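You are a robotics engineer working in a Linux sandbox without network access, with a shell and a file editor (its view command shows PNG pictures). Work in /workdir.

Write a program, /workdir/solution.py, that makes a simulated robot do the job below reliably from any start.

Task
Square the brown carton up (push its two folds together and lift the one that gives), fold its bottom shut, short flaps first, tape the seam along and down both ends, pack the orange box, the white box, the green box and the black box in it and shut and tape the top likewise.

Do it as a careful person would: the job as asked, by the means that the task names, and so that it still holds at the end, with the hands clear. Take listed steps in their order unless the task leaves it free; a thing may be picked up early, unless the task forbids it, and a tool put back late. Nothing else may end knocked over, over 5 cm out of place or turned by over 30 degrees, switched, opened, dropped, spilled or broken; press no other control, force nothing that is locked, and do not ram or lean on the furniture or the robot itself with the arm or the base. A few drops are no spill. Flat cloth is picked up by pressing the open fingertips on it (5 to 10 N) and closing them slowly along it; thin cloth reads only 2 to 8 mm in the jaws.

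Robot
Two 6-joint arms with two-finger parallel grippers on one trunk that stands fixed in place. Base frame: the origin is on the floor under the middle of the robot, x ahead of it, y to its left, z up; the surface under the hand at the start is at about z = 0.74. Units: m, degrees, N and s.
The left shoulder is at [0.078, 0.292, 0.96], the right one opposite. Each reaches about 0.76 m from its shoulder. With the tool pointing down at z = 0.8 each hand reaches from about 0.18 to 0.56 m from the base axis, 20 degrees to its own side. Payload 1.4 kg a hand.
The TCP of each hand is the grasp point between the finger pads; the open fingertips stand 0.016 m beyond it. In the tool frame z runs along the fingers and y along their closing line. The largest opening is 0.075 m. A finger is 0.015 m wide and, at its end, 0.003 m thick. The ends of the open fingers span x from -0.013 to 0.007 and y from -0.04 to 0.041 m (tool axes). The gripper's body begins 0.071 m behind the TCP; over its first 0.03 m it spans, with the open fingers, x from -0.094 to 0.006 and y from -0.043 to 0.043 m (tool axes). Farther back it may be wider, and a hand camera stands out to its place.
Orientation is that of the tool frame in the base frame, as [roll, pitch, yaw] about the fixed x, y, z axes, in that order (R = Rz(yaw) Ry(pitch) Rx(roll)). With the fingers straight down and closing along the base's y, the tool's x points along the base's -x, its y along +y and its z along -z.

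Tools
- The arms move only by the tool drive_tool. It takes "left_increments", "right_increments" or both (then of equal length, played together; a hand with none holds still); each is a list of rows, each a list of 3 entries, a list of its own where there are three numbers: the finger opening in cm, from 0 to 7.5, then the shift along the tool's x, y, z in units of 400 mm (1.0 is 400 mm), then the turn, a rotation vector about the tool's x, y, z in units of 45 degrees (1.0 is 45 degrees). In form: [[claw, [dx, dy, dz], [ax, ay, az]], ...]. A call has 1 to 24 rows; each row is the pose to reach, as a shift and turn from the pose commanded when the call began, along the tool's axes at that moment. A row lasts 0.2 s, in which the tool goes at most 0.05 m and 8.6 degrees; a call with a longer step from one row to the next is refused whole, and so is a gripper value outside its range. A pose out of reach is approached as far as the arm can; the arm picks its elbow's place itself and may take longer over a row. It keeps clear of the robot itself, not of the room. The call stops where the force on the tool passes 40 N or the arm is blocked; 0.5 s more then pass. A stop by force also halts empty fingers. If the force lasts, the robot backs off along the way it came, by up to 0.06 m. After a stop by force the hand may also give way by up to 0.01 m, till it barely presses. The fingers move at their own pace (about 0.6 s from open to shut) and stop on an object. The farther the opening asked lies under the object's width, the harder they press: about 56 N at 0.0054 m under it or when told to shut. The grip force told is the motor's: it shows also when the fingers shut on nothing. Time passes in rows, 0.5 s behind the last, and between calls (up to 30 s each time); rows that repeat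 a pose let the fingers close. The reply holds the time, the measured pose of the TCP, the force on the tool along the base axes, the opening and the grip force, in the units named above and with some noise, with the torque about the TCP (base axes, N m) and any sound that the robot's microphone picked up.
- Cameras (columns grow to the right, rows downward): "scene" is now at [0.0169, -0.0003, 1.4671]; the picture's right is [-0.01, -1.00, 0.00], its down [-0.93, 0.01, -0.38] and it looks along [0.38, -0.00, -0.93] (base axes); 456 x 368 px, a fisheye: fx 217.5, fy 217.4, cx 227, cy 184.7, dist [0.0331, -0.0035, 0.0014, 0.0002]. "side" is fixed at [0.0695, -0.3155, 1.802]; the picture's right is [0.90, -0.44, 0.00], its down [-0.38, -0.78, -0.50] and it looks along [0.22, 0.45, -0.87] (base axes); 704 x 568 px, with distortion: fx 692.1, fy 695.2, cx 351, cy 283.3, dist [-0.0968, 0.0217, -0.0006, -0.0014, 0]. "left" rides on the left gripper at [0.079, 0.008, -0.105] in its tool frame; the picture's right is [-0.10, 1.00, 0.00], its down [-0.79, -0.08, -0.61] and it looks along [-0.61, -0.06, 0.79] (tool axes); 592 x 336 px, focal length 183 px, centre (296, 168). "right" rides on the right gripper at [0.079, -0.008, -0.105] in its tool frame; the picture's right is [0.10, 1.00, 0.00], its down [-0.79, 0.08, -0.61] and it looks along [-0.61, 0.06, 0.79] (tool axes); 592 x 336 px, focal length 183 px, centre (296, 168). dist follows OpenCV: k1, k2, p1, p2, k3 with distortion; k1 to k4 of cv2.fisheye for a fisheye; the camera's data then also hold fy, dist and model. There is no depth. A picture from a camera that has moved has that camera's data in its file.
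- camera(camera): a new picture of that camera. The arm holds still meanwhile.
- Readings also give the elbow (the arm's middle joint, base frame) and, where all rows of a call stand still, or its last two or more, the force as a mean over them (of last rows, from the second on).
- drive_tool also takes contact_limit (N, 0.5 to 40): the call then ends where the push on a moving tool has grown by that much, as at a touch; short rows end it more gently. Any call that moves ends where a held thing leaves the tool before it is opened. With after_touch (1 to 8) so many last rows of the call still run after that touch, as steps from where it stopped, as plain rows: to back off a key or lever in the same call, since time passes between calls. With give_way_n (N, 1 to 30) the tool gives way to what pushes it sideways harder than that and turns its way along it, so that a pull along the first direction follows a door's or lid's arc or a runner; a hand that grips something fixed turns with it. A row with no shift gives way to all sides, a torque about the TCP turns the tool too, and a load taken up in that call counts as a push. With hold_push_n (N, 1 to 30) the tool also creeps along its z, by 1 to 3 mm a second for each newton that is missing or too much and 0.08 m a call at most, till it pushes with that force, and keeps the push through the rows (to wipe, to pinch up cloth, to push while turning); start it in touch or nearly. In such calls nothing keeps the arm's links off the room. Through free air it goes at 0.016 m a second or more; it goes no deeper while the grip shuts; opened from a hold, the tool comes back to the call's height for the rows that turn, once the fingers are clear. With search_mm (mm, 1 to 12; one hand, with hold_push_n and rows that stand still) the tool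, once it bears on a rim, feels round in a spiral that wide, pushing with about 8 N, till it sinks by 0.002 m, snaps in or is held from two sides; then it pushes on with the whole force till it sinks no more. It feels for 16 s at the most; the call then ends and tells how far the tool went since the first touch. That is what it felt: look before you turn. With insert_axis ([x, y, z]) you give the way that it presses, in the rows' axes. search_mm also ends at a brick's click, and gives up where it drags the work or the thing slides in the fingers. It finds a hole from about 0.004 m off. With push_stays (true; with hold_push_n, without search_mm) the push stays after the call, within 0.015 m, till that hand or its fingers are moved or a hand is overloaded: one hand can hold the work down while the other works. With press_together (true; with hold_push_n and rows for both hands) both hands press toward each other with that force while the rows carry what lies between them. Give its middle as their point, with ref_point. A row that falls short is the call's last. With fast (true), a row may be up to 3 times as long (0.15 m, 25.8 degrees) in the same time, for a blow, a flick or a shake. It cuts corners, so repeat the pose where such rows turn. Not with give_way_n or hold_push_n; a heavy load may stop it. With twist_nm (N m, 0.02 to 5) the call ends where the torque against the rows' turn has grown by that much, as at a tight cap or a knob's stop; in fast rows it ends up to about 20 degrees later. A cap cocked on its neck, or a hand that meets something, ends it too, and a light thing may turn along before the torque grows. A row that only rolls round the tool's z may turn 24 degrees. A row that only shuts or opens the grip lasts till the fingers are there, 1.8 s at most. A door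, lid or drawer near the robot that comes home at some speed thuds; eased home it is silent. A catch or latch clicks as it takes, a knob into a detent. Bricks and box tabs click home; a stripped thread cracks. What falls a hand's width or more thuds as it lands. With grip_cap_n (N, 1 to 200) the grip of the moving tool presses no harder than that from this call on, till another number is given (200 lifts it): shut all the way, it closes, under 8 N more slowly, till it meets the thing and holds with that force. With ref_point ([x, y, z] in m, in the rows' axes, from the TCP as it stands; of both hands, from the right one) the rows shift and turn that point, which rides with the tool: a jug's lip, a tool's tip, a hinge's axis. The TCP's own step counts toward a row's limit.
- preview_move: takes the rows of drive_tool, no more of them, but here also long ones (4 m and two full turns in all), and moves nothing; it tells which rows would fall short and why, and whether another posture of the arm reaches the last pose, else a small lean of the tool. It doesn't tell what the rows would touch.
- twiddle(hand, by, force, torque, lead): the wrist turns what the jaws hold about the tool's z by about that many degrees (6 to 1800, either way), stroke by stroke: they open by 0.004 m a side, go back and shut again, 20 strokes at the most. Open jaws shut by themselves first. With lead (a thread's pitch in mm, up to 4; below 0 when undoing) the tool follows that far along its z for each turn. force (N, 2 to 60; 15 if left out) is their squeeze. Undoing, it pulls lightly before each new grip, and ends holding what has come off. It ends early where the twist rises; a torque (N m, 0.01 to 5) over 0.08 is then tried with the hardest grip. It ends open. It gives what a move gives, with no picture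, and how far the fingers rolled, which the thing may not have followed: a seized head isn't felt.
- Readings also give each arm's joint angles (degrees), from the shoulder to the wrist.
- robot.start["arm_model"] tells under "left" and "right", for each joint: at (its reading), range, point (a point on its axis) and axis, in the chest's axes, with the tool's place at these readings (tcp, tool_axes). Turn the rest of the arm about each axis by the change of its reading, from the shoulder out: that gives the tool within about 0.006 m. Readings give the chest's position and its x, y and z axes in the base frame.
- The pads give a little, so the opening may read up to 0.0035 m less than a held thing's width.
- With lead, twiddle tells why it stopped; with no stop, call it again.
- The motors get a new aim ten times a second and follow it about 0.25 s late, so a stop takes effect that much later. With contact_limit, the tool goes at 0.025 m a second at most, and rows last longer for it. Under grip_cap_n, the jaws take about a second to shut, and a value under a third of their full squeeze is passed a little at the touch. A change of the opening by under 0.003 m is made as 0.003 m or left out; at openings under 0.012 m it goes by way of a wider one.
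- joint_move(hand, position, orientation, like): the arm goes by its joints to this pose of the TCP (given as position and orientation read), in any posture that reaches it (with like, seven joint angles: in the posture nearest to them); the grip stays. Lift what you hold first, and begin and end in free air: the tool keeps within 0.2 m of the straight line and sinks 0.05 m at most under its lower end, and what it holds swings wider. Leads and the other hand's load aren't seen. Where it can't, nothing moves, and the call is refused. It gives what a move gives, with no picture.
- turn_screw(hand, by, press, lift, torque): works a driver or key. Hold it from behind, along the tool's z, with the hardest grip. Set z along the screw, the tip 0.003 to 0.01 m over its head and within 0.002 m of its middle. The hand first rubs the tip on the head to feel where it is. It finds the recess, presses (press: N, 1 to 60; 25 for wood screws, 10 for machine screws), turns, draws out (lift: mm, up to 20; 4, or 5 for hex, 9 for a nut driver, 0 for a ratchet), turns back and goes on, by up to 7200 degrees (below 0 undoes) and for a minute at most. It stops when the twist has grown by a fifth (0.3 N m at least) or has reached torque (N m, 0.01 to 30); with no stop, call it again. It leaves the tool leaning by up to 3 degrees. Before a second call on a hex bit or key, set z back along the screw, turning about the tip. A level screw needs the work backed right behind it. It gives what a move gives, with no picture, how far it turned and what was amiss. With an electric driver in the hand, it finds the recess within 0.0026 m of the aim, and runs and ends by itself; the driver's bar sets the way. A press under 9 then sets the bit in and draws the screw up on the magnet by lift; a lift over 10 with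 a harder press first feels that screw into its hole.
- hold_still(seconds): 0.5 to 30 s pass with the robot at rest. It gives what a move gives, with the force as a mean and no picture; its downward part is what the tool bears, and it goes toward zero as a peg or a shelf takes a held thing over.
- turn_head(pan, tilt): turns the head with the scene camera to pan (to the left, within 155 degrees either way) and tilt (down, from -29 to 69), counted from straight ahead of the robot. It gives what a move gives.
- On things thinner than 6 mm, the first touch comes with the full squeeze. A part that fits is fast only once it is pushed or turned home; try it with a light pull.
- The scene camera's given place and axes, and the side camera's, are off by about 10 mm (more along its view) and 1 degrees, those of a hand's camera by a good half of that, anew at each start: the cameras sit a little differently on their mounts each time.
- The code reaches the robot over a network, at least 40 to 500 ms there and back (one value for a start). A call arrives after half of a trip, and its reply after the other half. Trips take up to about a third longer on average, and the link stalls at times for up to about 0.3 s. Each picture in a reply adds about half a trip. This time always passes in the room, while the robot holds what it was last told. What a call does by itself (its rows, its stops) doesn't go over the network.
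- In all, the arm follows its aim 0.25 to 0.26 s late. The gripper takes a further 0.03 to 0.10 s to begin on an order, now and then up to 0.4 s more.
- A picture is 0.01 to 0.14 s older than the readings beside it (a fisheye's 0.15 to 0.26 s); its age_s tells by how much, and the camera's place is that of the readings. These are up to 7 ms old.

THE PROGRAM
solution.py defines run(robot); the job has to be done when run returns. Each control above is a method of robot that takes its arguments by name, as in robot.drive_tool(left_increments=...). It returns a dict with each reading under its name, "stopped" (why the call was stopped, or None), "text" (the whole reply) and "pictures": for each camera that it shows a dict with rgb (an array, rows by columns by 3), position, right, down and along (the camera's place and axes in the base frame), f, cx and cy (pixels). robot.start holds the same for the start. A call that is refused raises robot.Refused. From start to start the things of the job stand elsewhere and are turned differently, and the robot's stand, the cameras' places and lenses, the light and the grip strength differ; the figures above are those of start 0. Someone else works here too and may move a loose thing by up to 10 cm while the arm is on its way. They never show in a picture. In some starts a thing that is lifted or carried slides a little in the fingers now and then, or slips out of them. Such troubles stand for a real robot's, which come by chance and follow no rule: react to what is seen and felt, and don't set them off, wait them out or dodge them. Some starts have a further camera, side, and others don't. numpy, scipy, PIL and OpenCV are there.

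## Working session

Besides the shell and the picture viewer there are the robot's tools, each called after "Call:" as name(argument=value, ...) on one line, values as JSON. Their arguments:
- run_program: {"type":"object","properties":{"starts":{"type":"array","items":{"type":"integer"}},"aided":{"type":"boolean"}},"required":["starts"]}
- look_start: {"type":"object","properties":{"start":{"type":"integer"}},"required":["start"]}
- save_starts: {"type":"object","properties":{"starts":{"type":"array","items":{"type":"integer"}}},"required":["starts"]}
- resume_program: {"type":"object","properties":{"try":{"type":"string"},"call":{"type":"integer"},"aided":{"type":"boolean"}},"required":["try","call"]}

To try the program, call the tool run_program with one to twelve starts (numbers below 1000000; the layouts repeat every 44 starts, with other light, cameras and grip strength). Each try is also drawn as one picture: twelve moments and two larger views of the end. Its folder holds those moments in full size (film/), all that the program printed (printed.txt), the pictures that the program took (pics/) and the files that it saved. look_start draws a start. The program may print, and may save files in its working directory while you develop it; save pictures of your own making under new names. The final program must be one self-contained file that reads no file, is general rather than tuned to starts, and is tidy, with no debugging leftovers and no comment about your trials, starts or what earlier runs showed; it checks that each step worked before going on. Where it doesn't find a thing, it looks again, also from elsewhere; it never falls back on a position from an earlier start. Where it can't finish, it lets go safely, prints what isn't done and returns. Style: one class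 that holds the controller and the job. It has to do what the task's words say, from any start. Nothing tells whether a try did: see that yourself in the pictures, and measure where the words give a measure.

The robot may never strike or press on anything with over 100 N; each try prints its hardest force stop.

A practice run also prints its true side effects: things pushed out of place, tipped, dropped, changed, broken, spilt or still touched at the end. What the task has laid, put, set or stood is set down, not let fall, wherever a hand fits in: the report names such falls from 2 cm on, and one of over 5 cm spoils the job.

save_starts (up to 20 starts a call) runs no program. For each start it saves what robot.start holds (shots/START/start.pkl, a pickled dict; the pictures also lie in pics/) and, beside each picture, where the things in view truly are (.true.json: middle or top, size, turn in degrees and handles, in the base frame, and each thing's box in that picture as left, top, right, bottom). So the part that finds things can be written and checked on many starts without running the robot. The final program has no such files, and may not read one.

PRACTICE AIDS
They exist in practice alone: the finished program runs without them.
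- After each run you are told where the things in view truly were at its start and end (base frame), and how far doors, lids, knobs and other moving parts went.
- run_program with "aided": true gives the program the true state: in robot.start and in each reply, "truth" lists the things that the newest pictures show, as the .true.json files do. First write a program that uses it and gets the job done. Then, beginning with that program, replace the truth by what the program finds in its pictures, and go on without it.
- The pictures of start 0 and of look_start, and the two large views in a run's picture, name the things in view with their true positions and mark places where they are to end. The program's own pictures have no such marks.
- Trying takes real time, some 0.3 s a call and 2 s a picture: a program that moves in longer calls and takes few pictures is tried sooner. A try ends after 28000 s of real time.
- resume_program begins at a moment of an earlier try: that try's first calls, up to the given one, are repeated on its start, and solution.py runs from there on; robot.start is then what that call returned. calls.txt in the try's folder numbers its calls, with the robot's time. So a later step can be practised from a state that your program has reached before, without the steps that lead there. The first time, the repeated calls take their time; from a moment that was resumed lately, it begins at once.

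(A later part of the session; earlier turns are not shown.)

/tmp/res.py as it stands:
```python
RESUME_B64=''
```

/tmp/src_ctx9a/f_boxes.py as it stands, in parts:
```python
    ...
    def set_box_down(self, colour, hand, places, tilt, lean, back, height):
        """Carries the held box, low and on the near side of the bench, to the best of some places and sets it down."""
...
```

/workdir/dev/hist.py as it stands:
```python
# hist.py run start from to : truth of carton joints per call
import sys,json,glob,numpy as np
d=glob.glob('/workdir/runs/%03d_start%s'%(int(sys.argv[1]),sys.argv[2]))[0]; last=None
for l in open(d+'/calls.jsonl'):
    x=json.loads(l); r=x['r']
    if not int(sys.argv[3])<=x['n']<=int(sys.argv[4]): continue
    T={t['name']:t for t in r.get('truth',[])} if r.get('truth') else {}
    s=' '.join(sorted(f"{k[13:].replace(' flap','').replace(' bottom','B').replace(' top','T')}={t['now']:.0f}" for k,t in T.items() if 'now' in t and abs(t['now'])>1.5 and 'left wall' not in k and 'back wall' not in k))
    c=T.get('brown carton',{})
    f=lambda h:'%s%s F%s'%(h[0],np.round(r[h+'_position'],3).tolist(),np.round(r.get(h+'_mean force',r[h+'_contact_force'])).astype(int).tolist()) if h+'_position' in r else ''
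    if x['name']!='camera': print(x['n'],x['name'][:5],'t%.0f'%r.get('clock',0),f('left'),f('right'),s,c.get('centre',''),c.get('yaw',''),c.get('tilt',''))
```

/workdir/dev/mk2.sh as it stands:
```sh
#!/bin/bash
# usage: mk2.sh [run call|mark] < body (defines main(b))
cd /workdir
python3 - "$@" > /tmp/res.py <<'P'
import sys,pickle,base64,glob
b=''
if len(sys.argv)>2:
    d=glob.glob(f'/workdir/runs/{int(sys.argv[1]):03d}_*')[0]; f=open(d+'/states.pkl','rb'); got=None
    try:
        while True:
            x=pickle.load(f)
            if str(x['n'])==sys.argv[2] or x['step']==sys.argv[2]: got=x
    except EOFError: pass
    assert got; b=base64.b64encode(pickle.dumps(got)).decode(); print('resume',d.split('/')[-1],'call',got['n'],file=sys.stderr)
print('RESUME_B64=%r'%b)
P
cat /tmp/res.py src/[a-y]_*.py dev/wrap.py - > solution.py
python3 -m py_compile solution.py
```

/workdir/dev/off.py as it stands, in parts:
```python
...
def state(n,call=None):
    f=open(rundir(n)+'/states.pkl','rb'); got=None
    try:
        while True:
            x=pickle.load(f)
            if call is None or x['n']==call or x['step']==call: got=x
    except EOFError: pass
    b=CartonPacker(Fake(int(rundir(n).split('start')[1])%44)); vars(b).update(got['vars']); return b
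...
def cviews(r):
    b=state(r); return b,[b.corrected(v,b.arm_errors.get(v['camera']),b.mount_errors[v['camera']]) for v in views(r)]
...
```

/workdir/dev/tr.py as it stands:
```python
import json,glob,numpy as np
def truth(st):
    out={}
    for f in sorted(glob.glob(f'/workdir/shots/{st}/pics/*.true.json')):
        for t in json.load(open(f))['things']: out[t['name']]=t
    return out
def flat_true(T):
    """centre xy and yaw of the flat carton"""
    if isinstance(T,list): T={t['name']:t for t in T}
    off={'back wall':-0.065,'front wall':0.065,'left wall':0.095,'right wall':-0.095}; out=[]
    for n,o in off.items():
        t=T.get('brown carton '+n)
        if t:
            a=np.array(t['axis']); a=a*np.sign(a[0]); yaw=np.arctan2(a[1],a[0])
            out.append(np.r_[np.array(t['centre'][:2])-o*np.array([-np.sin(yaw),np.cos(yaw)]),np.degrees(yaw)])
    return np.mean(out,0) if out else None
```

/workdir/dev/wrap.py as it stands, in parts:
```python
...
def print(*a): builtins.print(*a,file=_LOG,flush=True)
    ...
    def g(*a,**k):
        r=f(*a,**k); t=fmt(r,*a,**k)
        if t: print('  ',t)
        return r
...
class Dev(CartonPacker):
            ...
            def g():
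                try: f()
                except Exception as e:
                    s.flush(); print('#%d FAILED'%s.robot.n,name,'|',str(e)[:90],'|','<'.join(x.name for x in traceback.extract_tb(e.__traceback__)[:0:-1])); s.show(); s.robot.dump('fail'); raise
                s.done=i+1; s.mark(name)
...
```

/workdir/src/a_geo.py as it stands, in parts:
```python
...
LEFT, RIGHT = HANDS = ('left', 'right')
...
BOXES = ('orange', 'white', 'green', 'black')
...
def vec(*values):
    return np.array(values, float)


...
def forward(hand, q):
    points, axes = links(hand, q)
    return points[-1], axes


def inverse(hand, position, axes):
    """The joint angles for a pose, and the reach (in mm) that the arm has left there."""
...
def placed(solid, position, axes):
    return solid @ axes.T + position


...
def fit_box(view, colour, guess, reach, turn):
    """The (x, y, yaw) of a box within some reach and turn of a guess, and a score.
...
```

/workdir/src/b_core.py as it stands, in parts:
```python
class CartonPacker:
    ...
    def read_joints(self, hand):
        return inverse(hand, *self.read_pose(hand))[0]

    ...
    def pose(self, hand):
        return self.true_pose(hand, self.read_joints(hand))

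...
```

```bash
cd /workdir; cat > dev/boxerr.py <<'E'
exec(open('/workdir/dev/off.py').read())
for d in sorted(glob.glob('/workdir/runs/%03d_*'%int(sys.argv[1]))):
    r=(int(sys.argv[1]),int(d.split('start')[1])); b,vs=cviews(r); out=[]
    for v in vs:
        if 'pick_box' in v['why']:
            ts=[(np.linalg.norm(np.array(t['centre'])[:2]-forward(v['camera'],v['joints'])[0][:2]),c,t) for c in BOXES if (t:=v['truth'].get(c+' box'))]
            _,c,t=min(ts,key=lambda x:x[0]); g=vec(*t['centre'][:2],t['yaw'],t['centre'][2]-0.017); p,sc=fit_box(v,c,g,0.03,20)
            out.append('%s(%d,%d):%d,%d'%(v['camera'][0],g[0]*100,g[1]*100,*((p-g[:3])[:2]*1000).round()))
    print(r[1],*out); print('    ',*[(b.arm_errors[h]*((1,)*6+(1000,)*3+(1,1))).round(1) for h in HANDS])
E
python3 dev/boxerr.py 66; python3 dev/hist.py 66 1 62 69 | cut -c1-100;python3 dev/hist.py 66 1 149 155 | cut -c1-100; python3 dev/hist.py 66 3 78 84 | cut -c1-100
```

```text
0 r(31,-10):-2,-2 r(46,-2):-1,-3 r(43,-9):-2,-4 r(34,-13):-2,-3 r(49,7):-1,1 r(33,0):-2,-1 l(49,21):-1,1 r(33,0):-2,0
     [ 0.4  0.1 -0.7  2.6  0.2  1.1  3.6  3.3 -8.9  0.  -0.9] [ 0.2 -0.   0.7  1.  -0.8 -2.1  8.2 -3.3 -1.4 -0.1 -0. ]
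1 r(47,-15):6,-2 r(52,-7):10,1 r(35,-14):3,-3 l(50,18):5,4 r(37,-1):4,-1 r(58,7):11,7 r(37,-1):5,-2 r(36,-30):2,-2
     [-0.7  0.3  0.9  3.9 -0.3 -1.5 21.7 -1.3 -1.4 -0.1 -0.5] [ -0.4   0.7   0.1  -5.5  -0.8   1.8 -20.9  -3.7  -0.2  -0.4  -1. ]
2 r(46,-5):-1,0 l(51,12):0,4 r(37,3):-1,2 l(57,21):3,3 r(37,3):-1,1 l(59,2):-1,0 r(37,3):-1,1
     [-0.1  0.1 -0.5  0.4 -2.4  1.   1.9  9.7 -4.2  0.4 -0.3] [ 0.3  0.   0.8  0.4  2.8  0.9  2.7  4.7  2.9 -0.1  0.1]
3 l(57,18):2,3 r(40,0):2,0 r(72,-9):9,2 r(72,-9):8,2 r(41,-1):3,0 r(71,-1):3,2 r(40,0):1,1 l(65,22):3,2 r(40,-1):1,1 r(40,-46):5,0 r(36,10):-43,-43
     [-0.2  0.1  0.6  0.7 -0.5  1.8  4.6  2.6  0.2 -0.1 -0.3] [-0.2  0.4  0.5  4.  -1.1  0.6 21.  -3.2 -0.9 -0.5 -0.4]
4 r(45,-3):-1,-1 l(54,16):-2,2 r(36,4):-2,-3 l(56,-3):-1,0 r(36,4):-1,-3 l(56,29):-1,2 r(36,4):-2,-2
     [-0.2  0.2 -0.8  0.8  0.3  0.  -2.7  0.1 -6.8 -0.  -0.4] [-0.3  0.4  0.8 -0.6 -2.3  1.4  2.3 -6.4 -1.9  0.1 -0.7]
5 r(50,-16):1,-2 l(56,-5):4,2 r(37,-2):1,1 l(61,15):4,3 r(38,-2):1,1 r(60,-5):4,-4 r(37,-1):2,0 r(40,-54):1,0 r(41,-46):-1,0 r(40,-30):0,0 r(41,-38):-1,-1
     [ 0.2  0.5  0.2 -2.3  1.6  0.3 -8.2 -1.4  2.5 -0.  -0.3] [ 0.2  0.5  1.1 -0.9  1.9  0.9  1.8  2.1  2.  -0.  -0.8]
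62 drive t108 l[0.161, 0.523, 1.014] F[0, 0, 0] r[0.524, -0.079, 0.796] F[-3, -1, 0] right wall=2 [0
63 drive t109 l[0.161, 0.523, 1.014] F[0, 0, -1] r[0.528, -0.076, 0.796] F[-5, -3, 0] right wall=2 [
64 drive t110 l[0.161, 0.523, 1.014] F[0, 0, 0] r[0.528, -0.078, 0.771] F[-1, -2, 2] right wall=2 [0
65 drive t112 l[0.161, 0.523, 1.014] F[0, 0, 0] r[0.528, -0.078, 0.77] F[-2, -1, 3] right wall=2 [0.
66 drive t113 l[0.161, 0.523, 1.014] F[-1, 0, -1] r[0.529, -0.076, 0.831] F[2, 2, -2] right wall=2 [
67 drive t116 l[0.161, 0.523, 1.014] F[0, 0, 0] r[0.361, -0.147, 0.841] F[-1, -1, -1] right wall=2 [
68 drive t117 l[0.161, 0.523, 1.015] F[0, 0, 0] r[0.355, -0.15, 0.838] F[-2, -1, 0] right wall=2 [0.
69 drive t118 l[0.161, 0.523, 1.015] F[0, 0, 0] r[0.358, -0.15, 0.835] F[0, 0, 1] right wall=2 [0.33
149 drive t240 l[0.161, 0.524, 1.015] F[0, 0, 0] r[0.599, 0.07, 0.788] F[1, 2, 0]    
150 drive t242 l[0.161, 0.524, 1.015] F[0, 1, 1] r[0.594, 0.07, 0.76] F[0, 0, 0]    
151 drive t244 l[0.161, 0.524, 1.015] F[0, 0, 0] r[0.595, 0.071, 0.76] F[-4, -2, 2]    
152 drive t245 l[0.161, 0.524, 1.015] F[0, 0, 0] r[0.594, 0.068, 0.824] F[3, 2, -1]    
153 drive t250 l[0.161, 0.524, 1.015] F[0, 0, 0] r[0.368, -0.019, 0.856] F[-2, -2, 0] right wall=2  
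154 drive t252 l[0.161, 0.524, 1.015] F[0, 0, 0] r[0.368, -0.017, 0.852] F[-1, -2, 0] right wall=2  
155 drive t253 l[0.161, 0.524, 1.015] F[0, 0, 0] r[0.368, -0.017, 0.848] F[0, 0, 0] right wall=2   
79 drive t152 l[0.162, 0.52, 1.014] F[0, 0, 0] r[0.664, -0.082, 0.899] F[-4, -2, 0]    
81 drive t154 l[0.162, 0.52, 1.014] F[1, 1, 0] r[0.708, -0.081, 0.84] F[0, -1, 0]    
82 drive t156 l[0.162, 0.52, 1.014] F[0, 0, 1] r[0.694, -0.086, 0.813] F[-2, -1, -1]    
83 drive t158 l[0.162, 0.52, 1.014] F[0, 0, 0] r[0.698, -0.084, 0.822] F[5, 2, -1]    
84 drive t160 l[0.162, 0.52, 1.014] F[0, -1, 0] r[0.664, -0.089, 0.938] F[4, 2, 1]    
```

```bash
cd /workdir; python3 - <<'E'
import json
for s,ns in ((1,(66,67,152,153)),(3,(81,82))):
  for l in open(f'runs/066_start{s}/calls.jsonl'):
    x=json.loads(l); r=x['r']
    if x['n'] in ns: print(s,x['n'],{k:v for k,v in r.items() if k.startswith('right') and 'torque' not in k or k in('stopped','clock')})
E
ls runs/066_start3/pics | sed -n 40,60p | tr '\n' ' '; ls runs/066_start4/film
```

```text
1 66 {'stopped': None, 'clock': 113.3, 'right_position': [0.5292, -0.0764, 0.8312], 'right_orientation': [-179.6, 10.8, -153.0], 'right_contact_force': [2.5, 1.7, -1.9], 'right_grip_width': 0.0463, 'right_gripper_force': 49.9, 'right_joint angles': [25.6, 68.8, 0.0, 30.3, 70.0, 90.1, -1.3], 'right_elbow': [0.2999, -0.185, 1.0549], "right joints allow a turn about the tool's z of": [120.0, -120.0]}
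1 67 {'stopped': 'stopped in row 7 (right hand): the arm was blocked; the commanded pose is now the measured one', 'clock': 115.9, 'right_position': [0.361, -0.1471, 0.8411], 'right_orientation': [-177.7, 11.2, -177.1], 'right_contact_force': [-1.3, -1.3, -0.8], 'right_grip_width': 0.0463, 'right_gripper_force': 49.4, 'right_joint angles': [27.2, 21.4, 0.0, 110.7, 38.6, 96.6, 24.0], 'right_elbow': [0.164, -0.247, 1.2061], "right joints allow a turn about the tool's z of": [90.0, -150.0]}
1 152 {'stopped': None, 'clock': 245.1, 'right_position': [0.5939, 0.0684, 0.8244], 'right_orientation': [176.1, 47.7, -115.2], 'right_contact_force': [3.4, 2.4, -0.7], 'right_grip_width': 0.0464, 'right_gripper_force': 49.6, 'right_joint angles': [29.0, 77.1, 0.0, 25.1, 38.0, 60.9, -26.9], 'right_elbow': [0.3031, -0.1661, 1.0191], "right joints allow a turn about the tool's z of": [0.0, -90.0]}
1 153 {'stopped': 'stopped in row 18 (right hand): the arm was blocked; the commanded pose is now the measured one', 'clock': 249.8, 'right_position': [0.3679, -0.0191, 0.8557], 'right_orientation': [-167.6, 49.5, 151.7], 'right_contact_force': [-1.5, -2.2, -0.2], 'right_grip_width': 0.0464, 'right_gripper_force': 49.9, 'right_joint angles': [56.0, 45.4, 0.0, 76.6, 70.6, 139.5, 95.9], 'right_elbow': [0.1759, -0.128, 1.1451], "right joints allow a turn about the tool's z of": [20.0, -220.0]}
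3 81 {'stopped': None, 'clock': 153.7, 'right_position': [0.7078, -0.0809, 0.8395], 'right_orientation': [177.3, 50.6, 178.7], 'right_contact_force': [-0.1, -1.0, -0.3], 'right_grip_width': 0.0661, 'right_gripper_force': 0.0, 'right_joint angles': [21.3, 80.0, 0.0, 18.8, 32.1, 104.6, 14.6], 'right_elbow': [0.321, -0.1982, 1.0058], "right joints allow a turn about the tool's z of": [100.0, -10.0]}
3 82 {'stopped': 'stopped in row 2 (right hand): the force on the tool passed its limit at 47 N (the readings are from after the stop); the commanded pose is now the measured one', 'clock': 156.1, 'right_position': [0.694, -0.0857, 0.8129], 'right_orientation': [179.5, 47.0, -179.3], 'right_contact_force': [-1.5, -0.7, -0.6], 'right_grip_width': 0.0661, 'right_gripper_force': 0.1, 'right_joint angles': [21.3, 77.5, 0.0, 27.7, 29.6, 104.5, 14.4], 'right_elbow': [0.3191, -0.1989, 1.0172], "right joints allow a turn about the tool's z of": [100.0, -130.0]}
043_scene.png 044_scene.json 044_scene.png 045_scene.json 045_scene.png 046_scene.json 046_scene.png 047_scene.json 047_scene.png 048_scene.json 048_scene.png 049_scene.json 049_scene.png 053_left.json 053_left.png 075_scene.json 075_scene.png 077_right.json 077_right.png 097_scene.json 097_scene.png 00_0s.png
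01_51s.png
02_82s.png
03_118s.png
04_180s.png
05_254s.png
06_355s.png
07_429s.png
08_458s.png
09_501s.png
10_566s.png
11_602s.png
```

View /workdir/runs/066_start4/film.png

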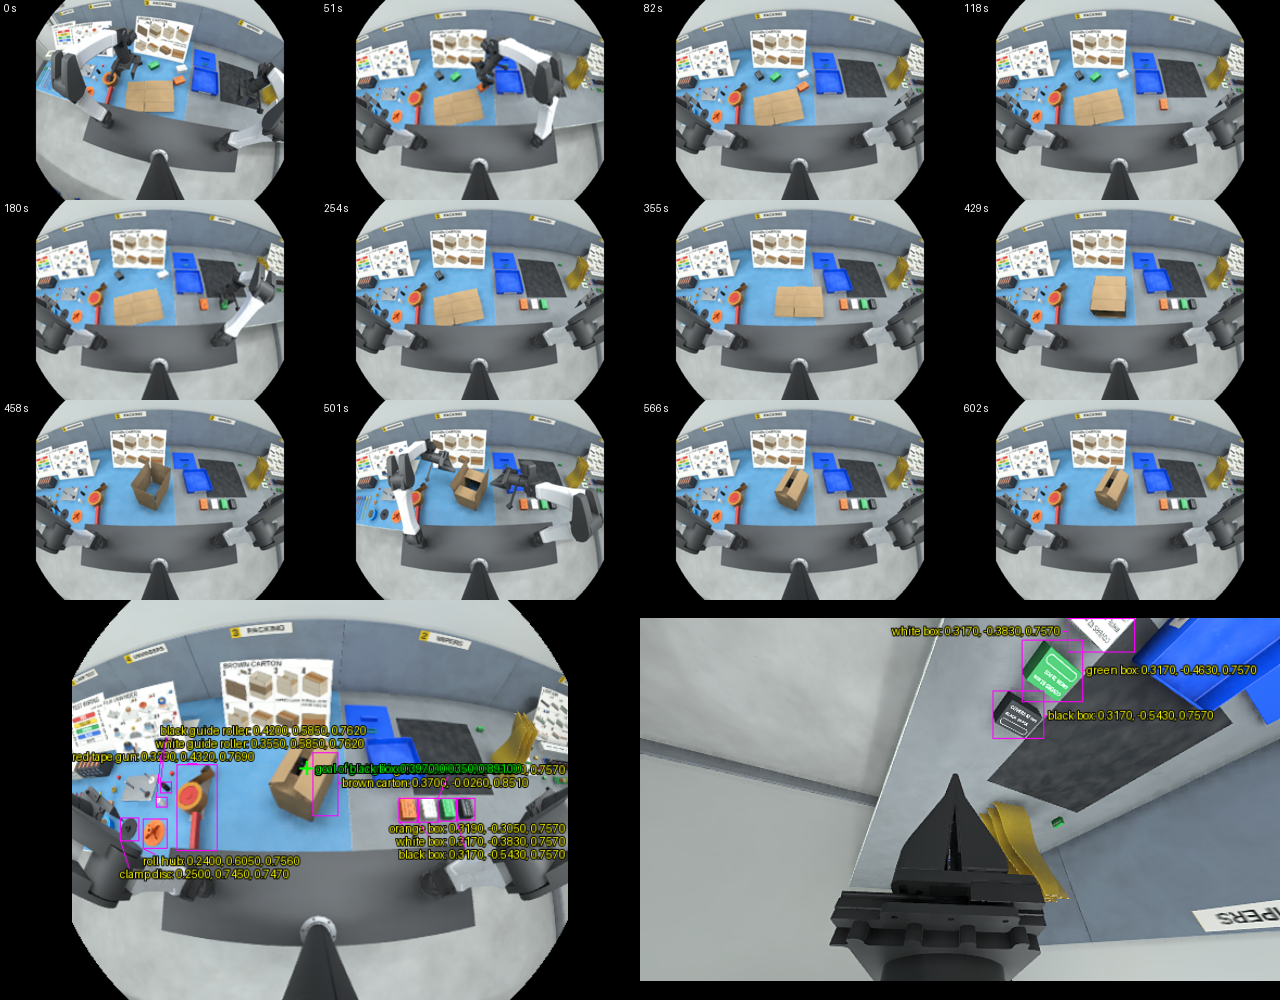

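```bash
cd /workdir; sed -i 's|d=glob.glob(f./workdir/runs/{int(sys.argv\[1\]):03d}_\*.)\[0\]|a=sys.argv[1].split("/"); d=glob.glob("/workdir/runs/%03d_start%s"%(int(a[0]),a[1] if len(a)>1 else "*"))[0]|' dev/mk2.sh; grep -n "glob.glob" dev/mk2.sh; dev/mk2.sh 66/1 66 <<'E'
def main(b):
    r=b.robot.robot; old=r.drive_tool
    class R:
        def __getattr__(s,n): return getattr(r,n)
        def drive_tool(s,**k):
            c=b.command[RIGHT]; x=old(**k); print(len(k['right_increments']),np.round([row[1] for row in k['right_increments']],3).tolist(),c[0],inverse(RIGHT,*c)[0].round(1)); print(x['text'][:1500]); return x
    b.robot.robot=R()
    b.set_box_down('white',RIGHT,b.row[1:],16,0,-0.003,0.014)
E
```

```text
8:    a=sys.argv[1].split("/"); d=glob.glob("/workdir/runs/%03d_start%s"%(int(a[0]),a[1] if len(a)>1 else "*"))[0]; f=open(d+'/states.pkl','rb'); got=Noneresume 066_start1 call 66
```

Call:
resume_program(try="066_start1", call=66)

```text
start 1: the program ran to its end; ended at 116 s after 1 calls; force stops 0; side effects: ct white is still touched; picture: runs/067_start1/film.png
truly, at the start (base frame, m): orange box middle [0.474, -0.158, 0.757], turned 171.0 degrees; brown carton inside top [0.294, 0.043, 0.808], turned -108.0 degrees; white box middle [0.522, -0.072, 0.757], turned 25.0 degrees; green box middle [0.589, 0.079, 0.757], turned -113.0 degrees; black box middle [0.509, 0.188, 0.757], turned -154.0 degrees; brown carton left bottom flap middle [0.269, 0.083, 0.748], turned to 0.0 degrees (shut 90.0, open 0.0); brown carton left wall middle [0.341, 0.06, 0.748], turned to 2.0 degrees (shut 90.0, open 0.0); brown carton front bottom flap middle [0.257, 0.055, 0.742], turned to 0.0 degrees (shut 90.0, open 0.0); brown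 carton left top flap middle [0.412, 0.037, 0.748], turned to 0.0 degrees (shut 90.0, open 0.0); brown carton front top flap middle [0.407, 0.007, 0.742], turned to 0.0 degrees (shut 90.0, open 0.0); red tape gun middle [0.411, 0.339, 0.769], turned 12.0 degrees; brown carton back bottom flap middle [0.217, -0.069, 0.75], turned to 0.0 degrees (shut 90.0, open 0.0); brown carton back wall middle [0.292, -0.092, 0.75], turned to 178.0 degrees (shut 90.0, open 0.0); brown carton back top flap middle [0.368, -0.116, 0.75], turned to 0.0 degrees (shut 90.0, open 0.0); brown carton right bottom flap middle [0.212, -0.098, 0.744], turned to -0.0 degrees (shut 90.0, open 0.0); brown carton right wall middle [0.283, -0.121, 0.744], turned to 2.0 degrees (shut 90.0, open 0.0)
truly, at the end (base frame, m): orange box middle [0.362, -0.303, 0.757], turned -180.0 degrees; brown carton inside top [0.294, 0.043, 0.808], turned -108.0 degrees; white box middle [0.309, -0.165, 0.798], turned 0.0 degrees; green box middle [0.589, 0.079, 0.757], turned -113.0 degrees; black box middle [0.509, 0.188, 0.757], turned -154.0 degrees; brown carton right top flap middle [0.355, -0.144, 0.744], turned to -0.0 degrees (shut 90.0, open 0.0); brown carton right wall middle [0.283, -0.121, 0.744], turned to 2.0 degrees (shut 90.0, open 0.0); brown carton back wall middle [0.292, -0.092, 0.75], turned to 178.0 degrees (shut 90.0, open 0.0); brown carton back top flap middle [0.368, -0.116, 0.75], turned to 0.0 degrees (shut 90.0, open 0.0); brown carton right bottom flap middle [0.212, -0.098, 0.744], turned to -0.0 degrees (shut 90.0, open 0.0); brown carton back bottom flap middle [0.217, -0.069, 0.75], turned to 0.0 degrees (shut 90.0, open 0.0); brown carton front top flap middle [0.407, 0.007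, 0.742], turned to 0.0 degrees (shut 90.0, open 0.0); brown carton left top flap middle [0.412, 0.037, 0.748], turned to 0.0 degrees (shut 90.0, open 0.0); brown carton left wall middle [0.341, 0.06, 0.748], turned to 2.0 degrees (shut 90.0, open 0.0); brown carton front bottom flap middle [0.257, 0.055, 0.742], turned to 0.0 degrees (shut 90.0, open 0.0); brown carton left bottom flap middle [0.269, 0.083, 0.748], turned to 0.0 degrees (shut 90.0, open 0.0)
truly, parts that move: brown carton left bottom flap turns from 90 (shut) to 0 (open) degrees: 0 at the start, 0 to 0 on the way, 0 at the end; brown carton left wall turns from 90 (shut) to 0 (open) degrees: 2 at the start, 2 to 2 on the way, 2 at the end; brown carton front bottom flap turns from 90 (shut) to 0 (open) degrees: 0 at the start, 0 to 0 on the way, 0 at the end; brown carton left top flap turns from 90 (shut) to 0 (open) degrees: 0 at the start, 0 to 0 on the way, 0 at the end; brown carton front top flap turns from 90 (shut) to 0 (open) degrees: 0 at the start, 0 to 0 on the way, 0 at the end; brown carton back bottom flap turns from 90 (shut) to 0 (open) degrees: 0 at the start, 0 to 0 on the way, 0 at the end; brown carton back wall turns from 90 (shut) to 0 (open) degrees: 178 at the start, 178 to 178 on the way, 178 at the end; brown carton back top flap turns from 90 (shut) to 0 (open) degrees: 0 at the start, 0 to 0 on the way, 0 at the end
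```

```bash
cd /workdir; cut -c1-400 runs/067*/log.txt | head -30
```

```text
7 [[0.008, 0.002, -0.008], [0.038, 0.008, -0.029], [0.103, 0.016, -0.056], [0.204, 0.023, -0.079], [0.317, 0.029, -0.091], [0.406, 0.031, -0.094], [0.44, 0.032, -0.094]] [ 0.3615 -0.1466  0.8423] [ 27.4  21.7 110.   39.3  97.2  24.6]
clock: 115.9
left_position: [0.1612, 0.523, 1.0145]
left_orientation: [-179.8, 15.3, -115.5]
left_contact_force: [-0.2, 0.2, 0.7]
left_wrist_torque: [0.0, 0.02, 0.0]
left_grip_width: 0.0751
left_gripper_force: 0.1
left_joint angles: [-65.7, -9.9, 0.0, 105.0, 69.6, 89.4, -1.2]
left_elbow: [0.0501, 0.2772, 1.2199]
right_position: [0.3614, -0.1467, 0.8405]
right_orientation: [-177.8, 11.2, -177.1]
right_contact_force: [0.1, -0.8, -1.1]
right_wrist_torque: [-0.03, 0.0, 0.01]
right_grip_width: 0.0463
right_gripper_force: 49.2
right_joint angles: [27.2, 21.5, 0.0, 110.7, 38.5, 96.6, 23.9]
right_elbow: [0.1641, -0.247, 1.206]
right joints allow a turn about the tool's z of: [90.0, -150.0]
chest position: [-0.0, 0.0, 0.96]
chest axes: [[1.0, 0.0, 0.0], [0.0, 1.0, 0.0], [0.0, 0.0, 1.0]]
head pan, tilt: [0.0, 64.9]
stops so far: 1
stopped in row 7 (right hand): the arm was blocked; the commanded pose is now the measured one
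#67 STOPPED stopped in row 7 (right hand): the arm was blocked; the commanded pose is now the measured one
ck (most recent call last):
  File "solution.py", line 1710, in run
    try: main(b)
         ~~~~^^^
  File "solution.py", line 1721, in main
```

```bash
cd /workdir; python3 - <<'E'
import json
for l in open(f'runs/066_start1/calls.jsonl'):
    x=json.loads(l); r=x['r']
    if 64<=x['n']<=82 or 151<=x['n']<=156: print(x['n'],r.get('right_position'),r.get('right_grip_width'),r.get('right_mean force'),[(t['centre'],t['yaw'],t['tilt']) for t in r.get('truth',[]) if t['name']==('white box' if x['n']<100 else 'green box')],r.get('heard',''))
E
```

```text
64 [0.5275, -0.0776, 0.7706] 0.0662 None [([0.522, -0.072, 0.757], 25.0, 0)] 
65 [0.5278, -0.0775, 0.7704] 0.0463 [-2.29, -0.86, 2.63] [([0.522, -0.072, 0.757], 25.0, 0)] 
66 [0.5292, -0.0764, 0.8312] 0.0463 None [([0.534, -0.066, 0.83], 25.0, 3)] 
67 [0.361, -0.1471, 0.8411] 0.0463 None [([0.305, -0.168, 0.797], 0.0, 8)] 
68 [0.3551, -0.15, 0.8376] 0.0463 [-1.69, -1.0, -0.16] [([0.344, -0.147, 0.819], 0.0, 2)] 
69 [0.358, -0.1496, 0.8348] 0.0463 [-0.07, -0.03, 0.68] [([0.355, -0.14, 0.822], 0.0, 1)] 
70 [0.3582, -0.1487, 0.8288] 0.0463 [0.27, -0.07, 0.63] [([0.356, -0.14, 0.816], 0.0, 0)] 
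71 [0.3579, -0.1486, 0.8232] 0.0463 [0.08, -0.06, 0.38] [([0.356, -0.14, 0.811], 0.0, 1)] 
72 [0.3581, -0.1482, 0.8181] 0.0463 [-0.61, -0.34, 0.32] [([0.356, -0.14, 0.806], 0.0, 1)] 
73 [0.3586, -0.1476, 0.8136] 0.0463 [-0.12, 0.14, 0.55] [([0.356, -0.14, 0.801], 0.0, 0)] 
74 [0.3586, -0.1481, 0.8092] 0.0463 [-0.29, 0.15, 0.38] [([0.356, -0.14, 0.797], 0.0, 1)] 
75 [0.3585, -0.1475, 0.8037] 0.0463 [0.32, -0.03, 0.38] [([0.356, -0.14, 0.791], 0.0, 1)] 
76 [0.3584, -0.1473, 0.7997] 0.0463 [0.22, 0.04, 0.41] [([0.356, -0.14, 0.787], 0.0, 1)] 
77 [0.3584, -0.1468, 0.7948] 0.0463 [0.19, -0.22, 0.35] [([0.356, -0.14, 0.782], 0.0, 1)] 
78 [0.3587, -0.1469, 0.7886] 0.0463 [-0.27, -0.13, 0.7] [([0.356, -0.14, 0.776], 0.0, 0)] 
79 [0.3573, -0.1475, 0.7836] 0.0463 [-0.45, -0.46, 0.78] [([0.355, -0.14, 0.771], 0.0, 1)] 
80 [0.3577, -0.1483, 0.7799] 0.0463 [-0.58, -0.34, 1.58] [([0.355, -0.14, 0.768], 0.0, 1)] 
81 [0.3574, -0.1471, 0.7784] 0.0463 [-3.81, -2.73, 16.19] [([0.356, -0.14, 0.767], 0.0, 0)] 
82 [0.3584, -0.146, 0.7734] 0.0751 [-1.17, -0.84, 2.67] [([0.356, -0.14, 0.767], 0.0, 2)] 
151 [0.5949, 0.0708, 0.76] 0.0464 [-3.52, -2.15, 1.58] [([0.586, 0.085, 0.758], -115.0, 1)] 
152 [0.5939, 0.0684, 0.8244] 0.0464 None [([0.593, 0.088, 0.834], -115.0, 2)] 
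153 [0.3679, -0.0191, 0.8557] 0.0464 None [([0.353, -0.054, 0.815], 140.0, 9)] 
154 [0.3681, -0.0171, 0.8519] 0.0464 [-0.91, -2.22, -0.1] [([0.374, -0.018, 0.834], 140.0, 2)] 
155 [0.3683, -0.0166, 0.8481] 0.0464 [-0.02, -0.39, 0.48] [([0.375, -0.018, 0.83], 140.0, 2)] 
156 [0.3683, -0.0162, 0.8425] 0.0464 [-0.02, -0.52, 0.13] [([0.375, -0.017, 0.825], 140.0, 2)] 
```

```bash
cd /workdir; cat > dev/lag.py <<'E'
exec(open('/workdir/dev/off.py').read())
from scipy.optimize import least_squares
for d in sorted(glob.glob('/workdir/runs/%03d_*'%int(sys.argv[1]))):
    r=(int(sys.argv[1]),int(d.split('start')[1])); b=state(r); L=[json.loads(l) for l in open(d+'/calls.jsonl')]; L=[x for x in L if 'left_position' in x['r']]
    for h in HANDS:
        held=None; out=[]
        for x0,x in zip(L,L[1:]):
            b.reading=x0['r']; q0=b.read_joints(h); b.reading=R=x['r']; q=b.read_joints(h); p,A=b.pose(h)
            T={t['name']:t for t in R.get('truth') or []}
            if not (R[h+'_gripper_force']>20 and abs(R[h+'_grip_width']-0.0465)<0.002): held=None; continue
            if held is None:
                c=[(np.linalg.norm(p-t['centre']),n) for n,t in T.items() if n.endswith(' box')]
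                if c and min(c)[0]<0.05: held=min(c)[1],(T[min(c)[1]]['centre']-p)@A
                continue
            if held[0] not in T: continue
            e=np.array(T[held[0]]['centre'])-placed(held[1],p,A); dq=q-q0
            if np.abs(dq).max()>12: out.append('#%d dq%s e%s'%(x['n'],dq[:4].round().astype(int).tolist(),(e*1000).round().astype(int).tolist()))
        print(r[1],h[0],*out[:int(sys.argv[2])],sep='  ')
E
python3 dev/lag.py 66 5 | sed 's/, /,/g'
```

```text
0  l  #144 dq[42,9,-20,19] e[5,-3,-1]
0  r  #48 dq[0,-8,-5,13] e[1,-1,-1]  #49 dq[-7,-5,6,0] e[-2,1,0]  #50 dq[-30,-9,11,-3] e[-3,0,0]  #89 dq[0,-8,-5,12] e[1,-1,-1]  #90 dq[-1,-7,8,0] e[-1,-1,0]
1  l  #114 dq[36,-2,0,3] e[-2,-4,-2]
1  r  #49 dq[8,-26,46,-18] e[3,-1,-1]  #50 dq[-24,-6,10,-5] e[3,1,1]  #66 dq[0,0,-13,13] e[11,4,12]  #67 dq[2,-48,81,-32] e[-51,-32,-30]  #95 dq[-47,-1,1,-1] e[1,3,0]
2  l  #66 dq[0,-2,-11,13] e[0,-2,-1]  #67 dq[20,-24,39,-15] e[2,-1,-1]  #101 dq[0,4,-23,15] e[2,1,0]  #102 dq[36,-30,55,-20] e[2,-6,-1]  #136 dq[13,-45,73,-25] e[1,0,0]
2  r  #49 dq[-2,-23,37,-13] e[3,-1,-1]  #50 dq[-26,-6,10,-4] e[6,-3,-2]  #84 dq[-17,-17,29,-11] e[1,0,-1]  #85 dq[-50,1,-1,-1] e[4,-2,-1]  #119 dq[-17,-16,28,-10] e[1,0,0]
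3  l  #50 dq[23,-8,12,-3] e[-3,-1,-2]  #185 dq[0,-1,-14,14] e[-4,0,-2]  #186 dq[41,-48,83,-39] e[1,1,-1]
3  r  #69 dq[-15,-14,25,-10] e[0,0,-7]  #70 dq[-24,-7,11,-4] e[1,-2,-7]  #96 dq[36,-30,50,29] e[36,27,37]  #116 dq[-12,-8,15,-5] e[1,1,-2]  #117 dq[-48,1,1,-2] e[0,0,-3]
4  l  #67 dq[26,-26,38,-14] e[0,2,-2]  #103 dq[9,-50,82,-33] e[0,3,2]  #138 dq[35,-27,39,-18] e[3,1,-2]
4  r  #49 dq[-1,-31,49,-18] e[0,3,1]  #50 dq[-29,-9,12,-4] e[0,1,1]  #85 dq[-15,-25,42,-15] e[1,1,1]  #86 dq[-56,-1,2,-2] e[0,-2,3]  #121 dq[-15,-25,41,-15] e[1,2,2]
5  l  #70 dq[13,-47,81,-33] e[2,1,0]  #114 dq[0,-1,-12,12] e[-3,1,-2]  #115 dq[31,-36,62,-26] e[-1,2,-2]
5  r  #50 dq[7,-25,45,-18] e[1,-2,-1]  #51 dq[-23,-6,10,-4] e[1,-2,0]  #89 dq[-14,-2,4,-1] e[2,1,-1]  #90 dq[-45,0,-1,0] e[5,-1,-1]  #132 dq[-13,-1,3,0] e[0,2,-1]
```

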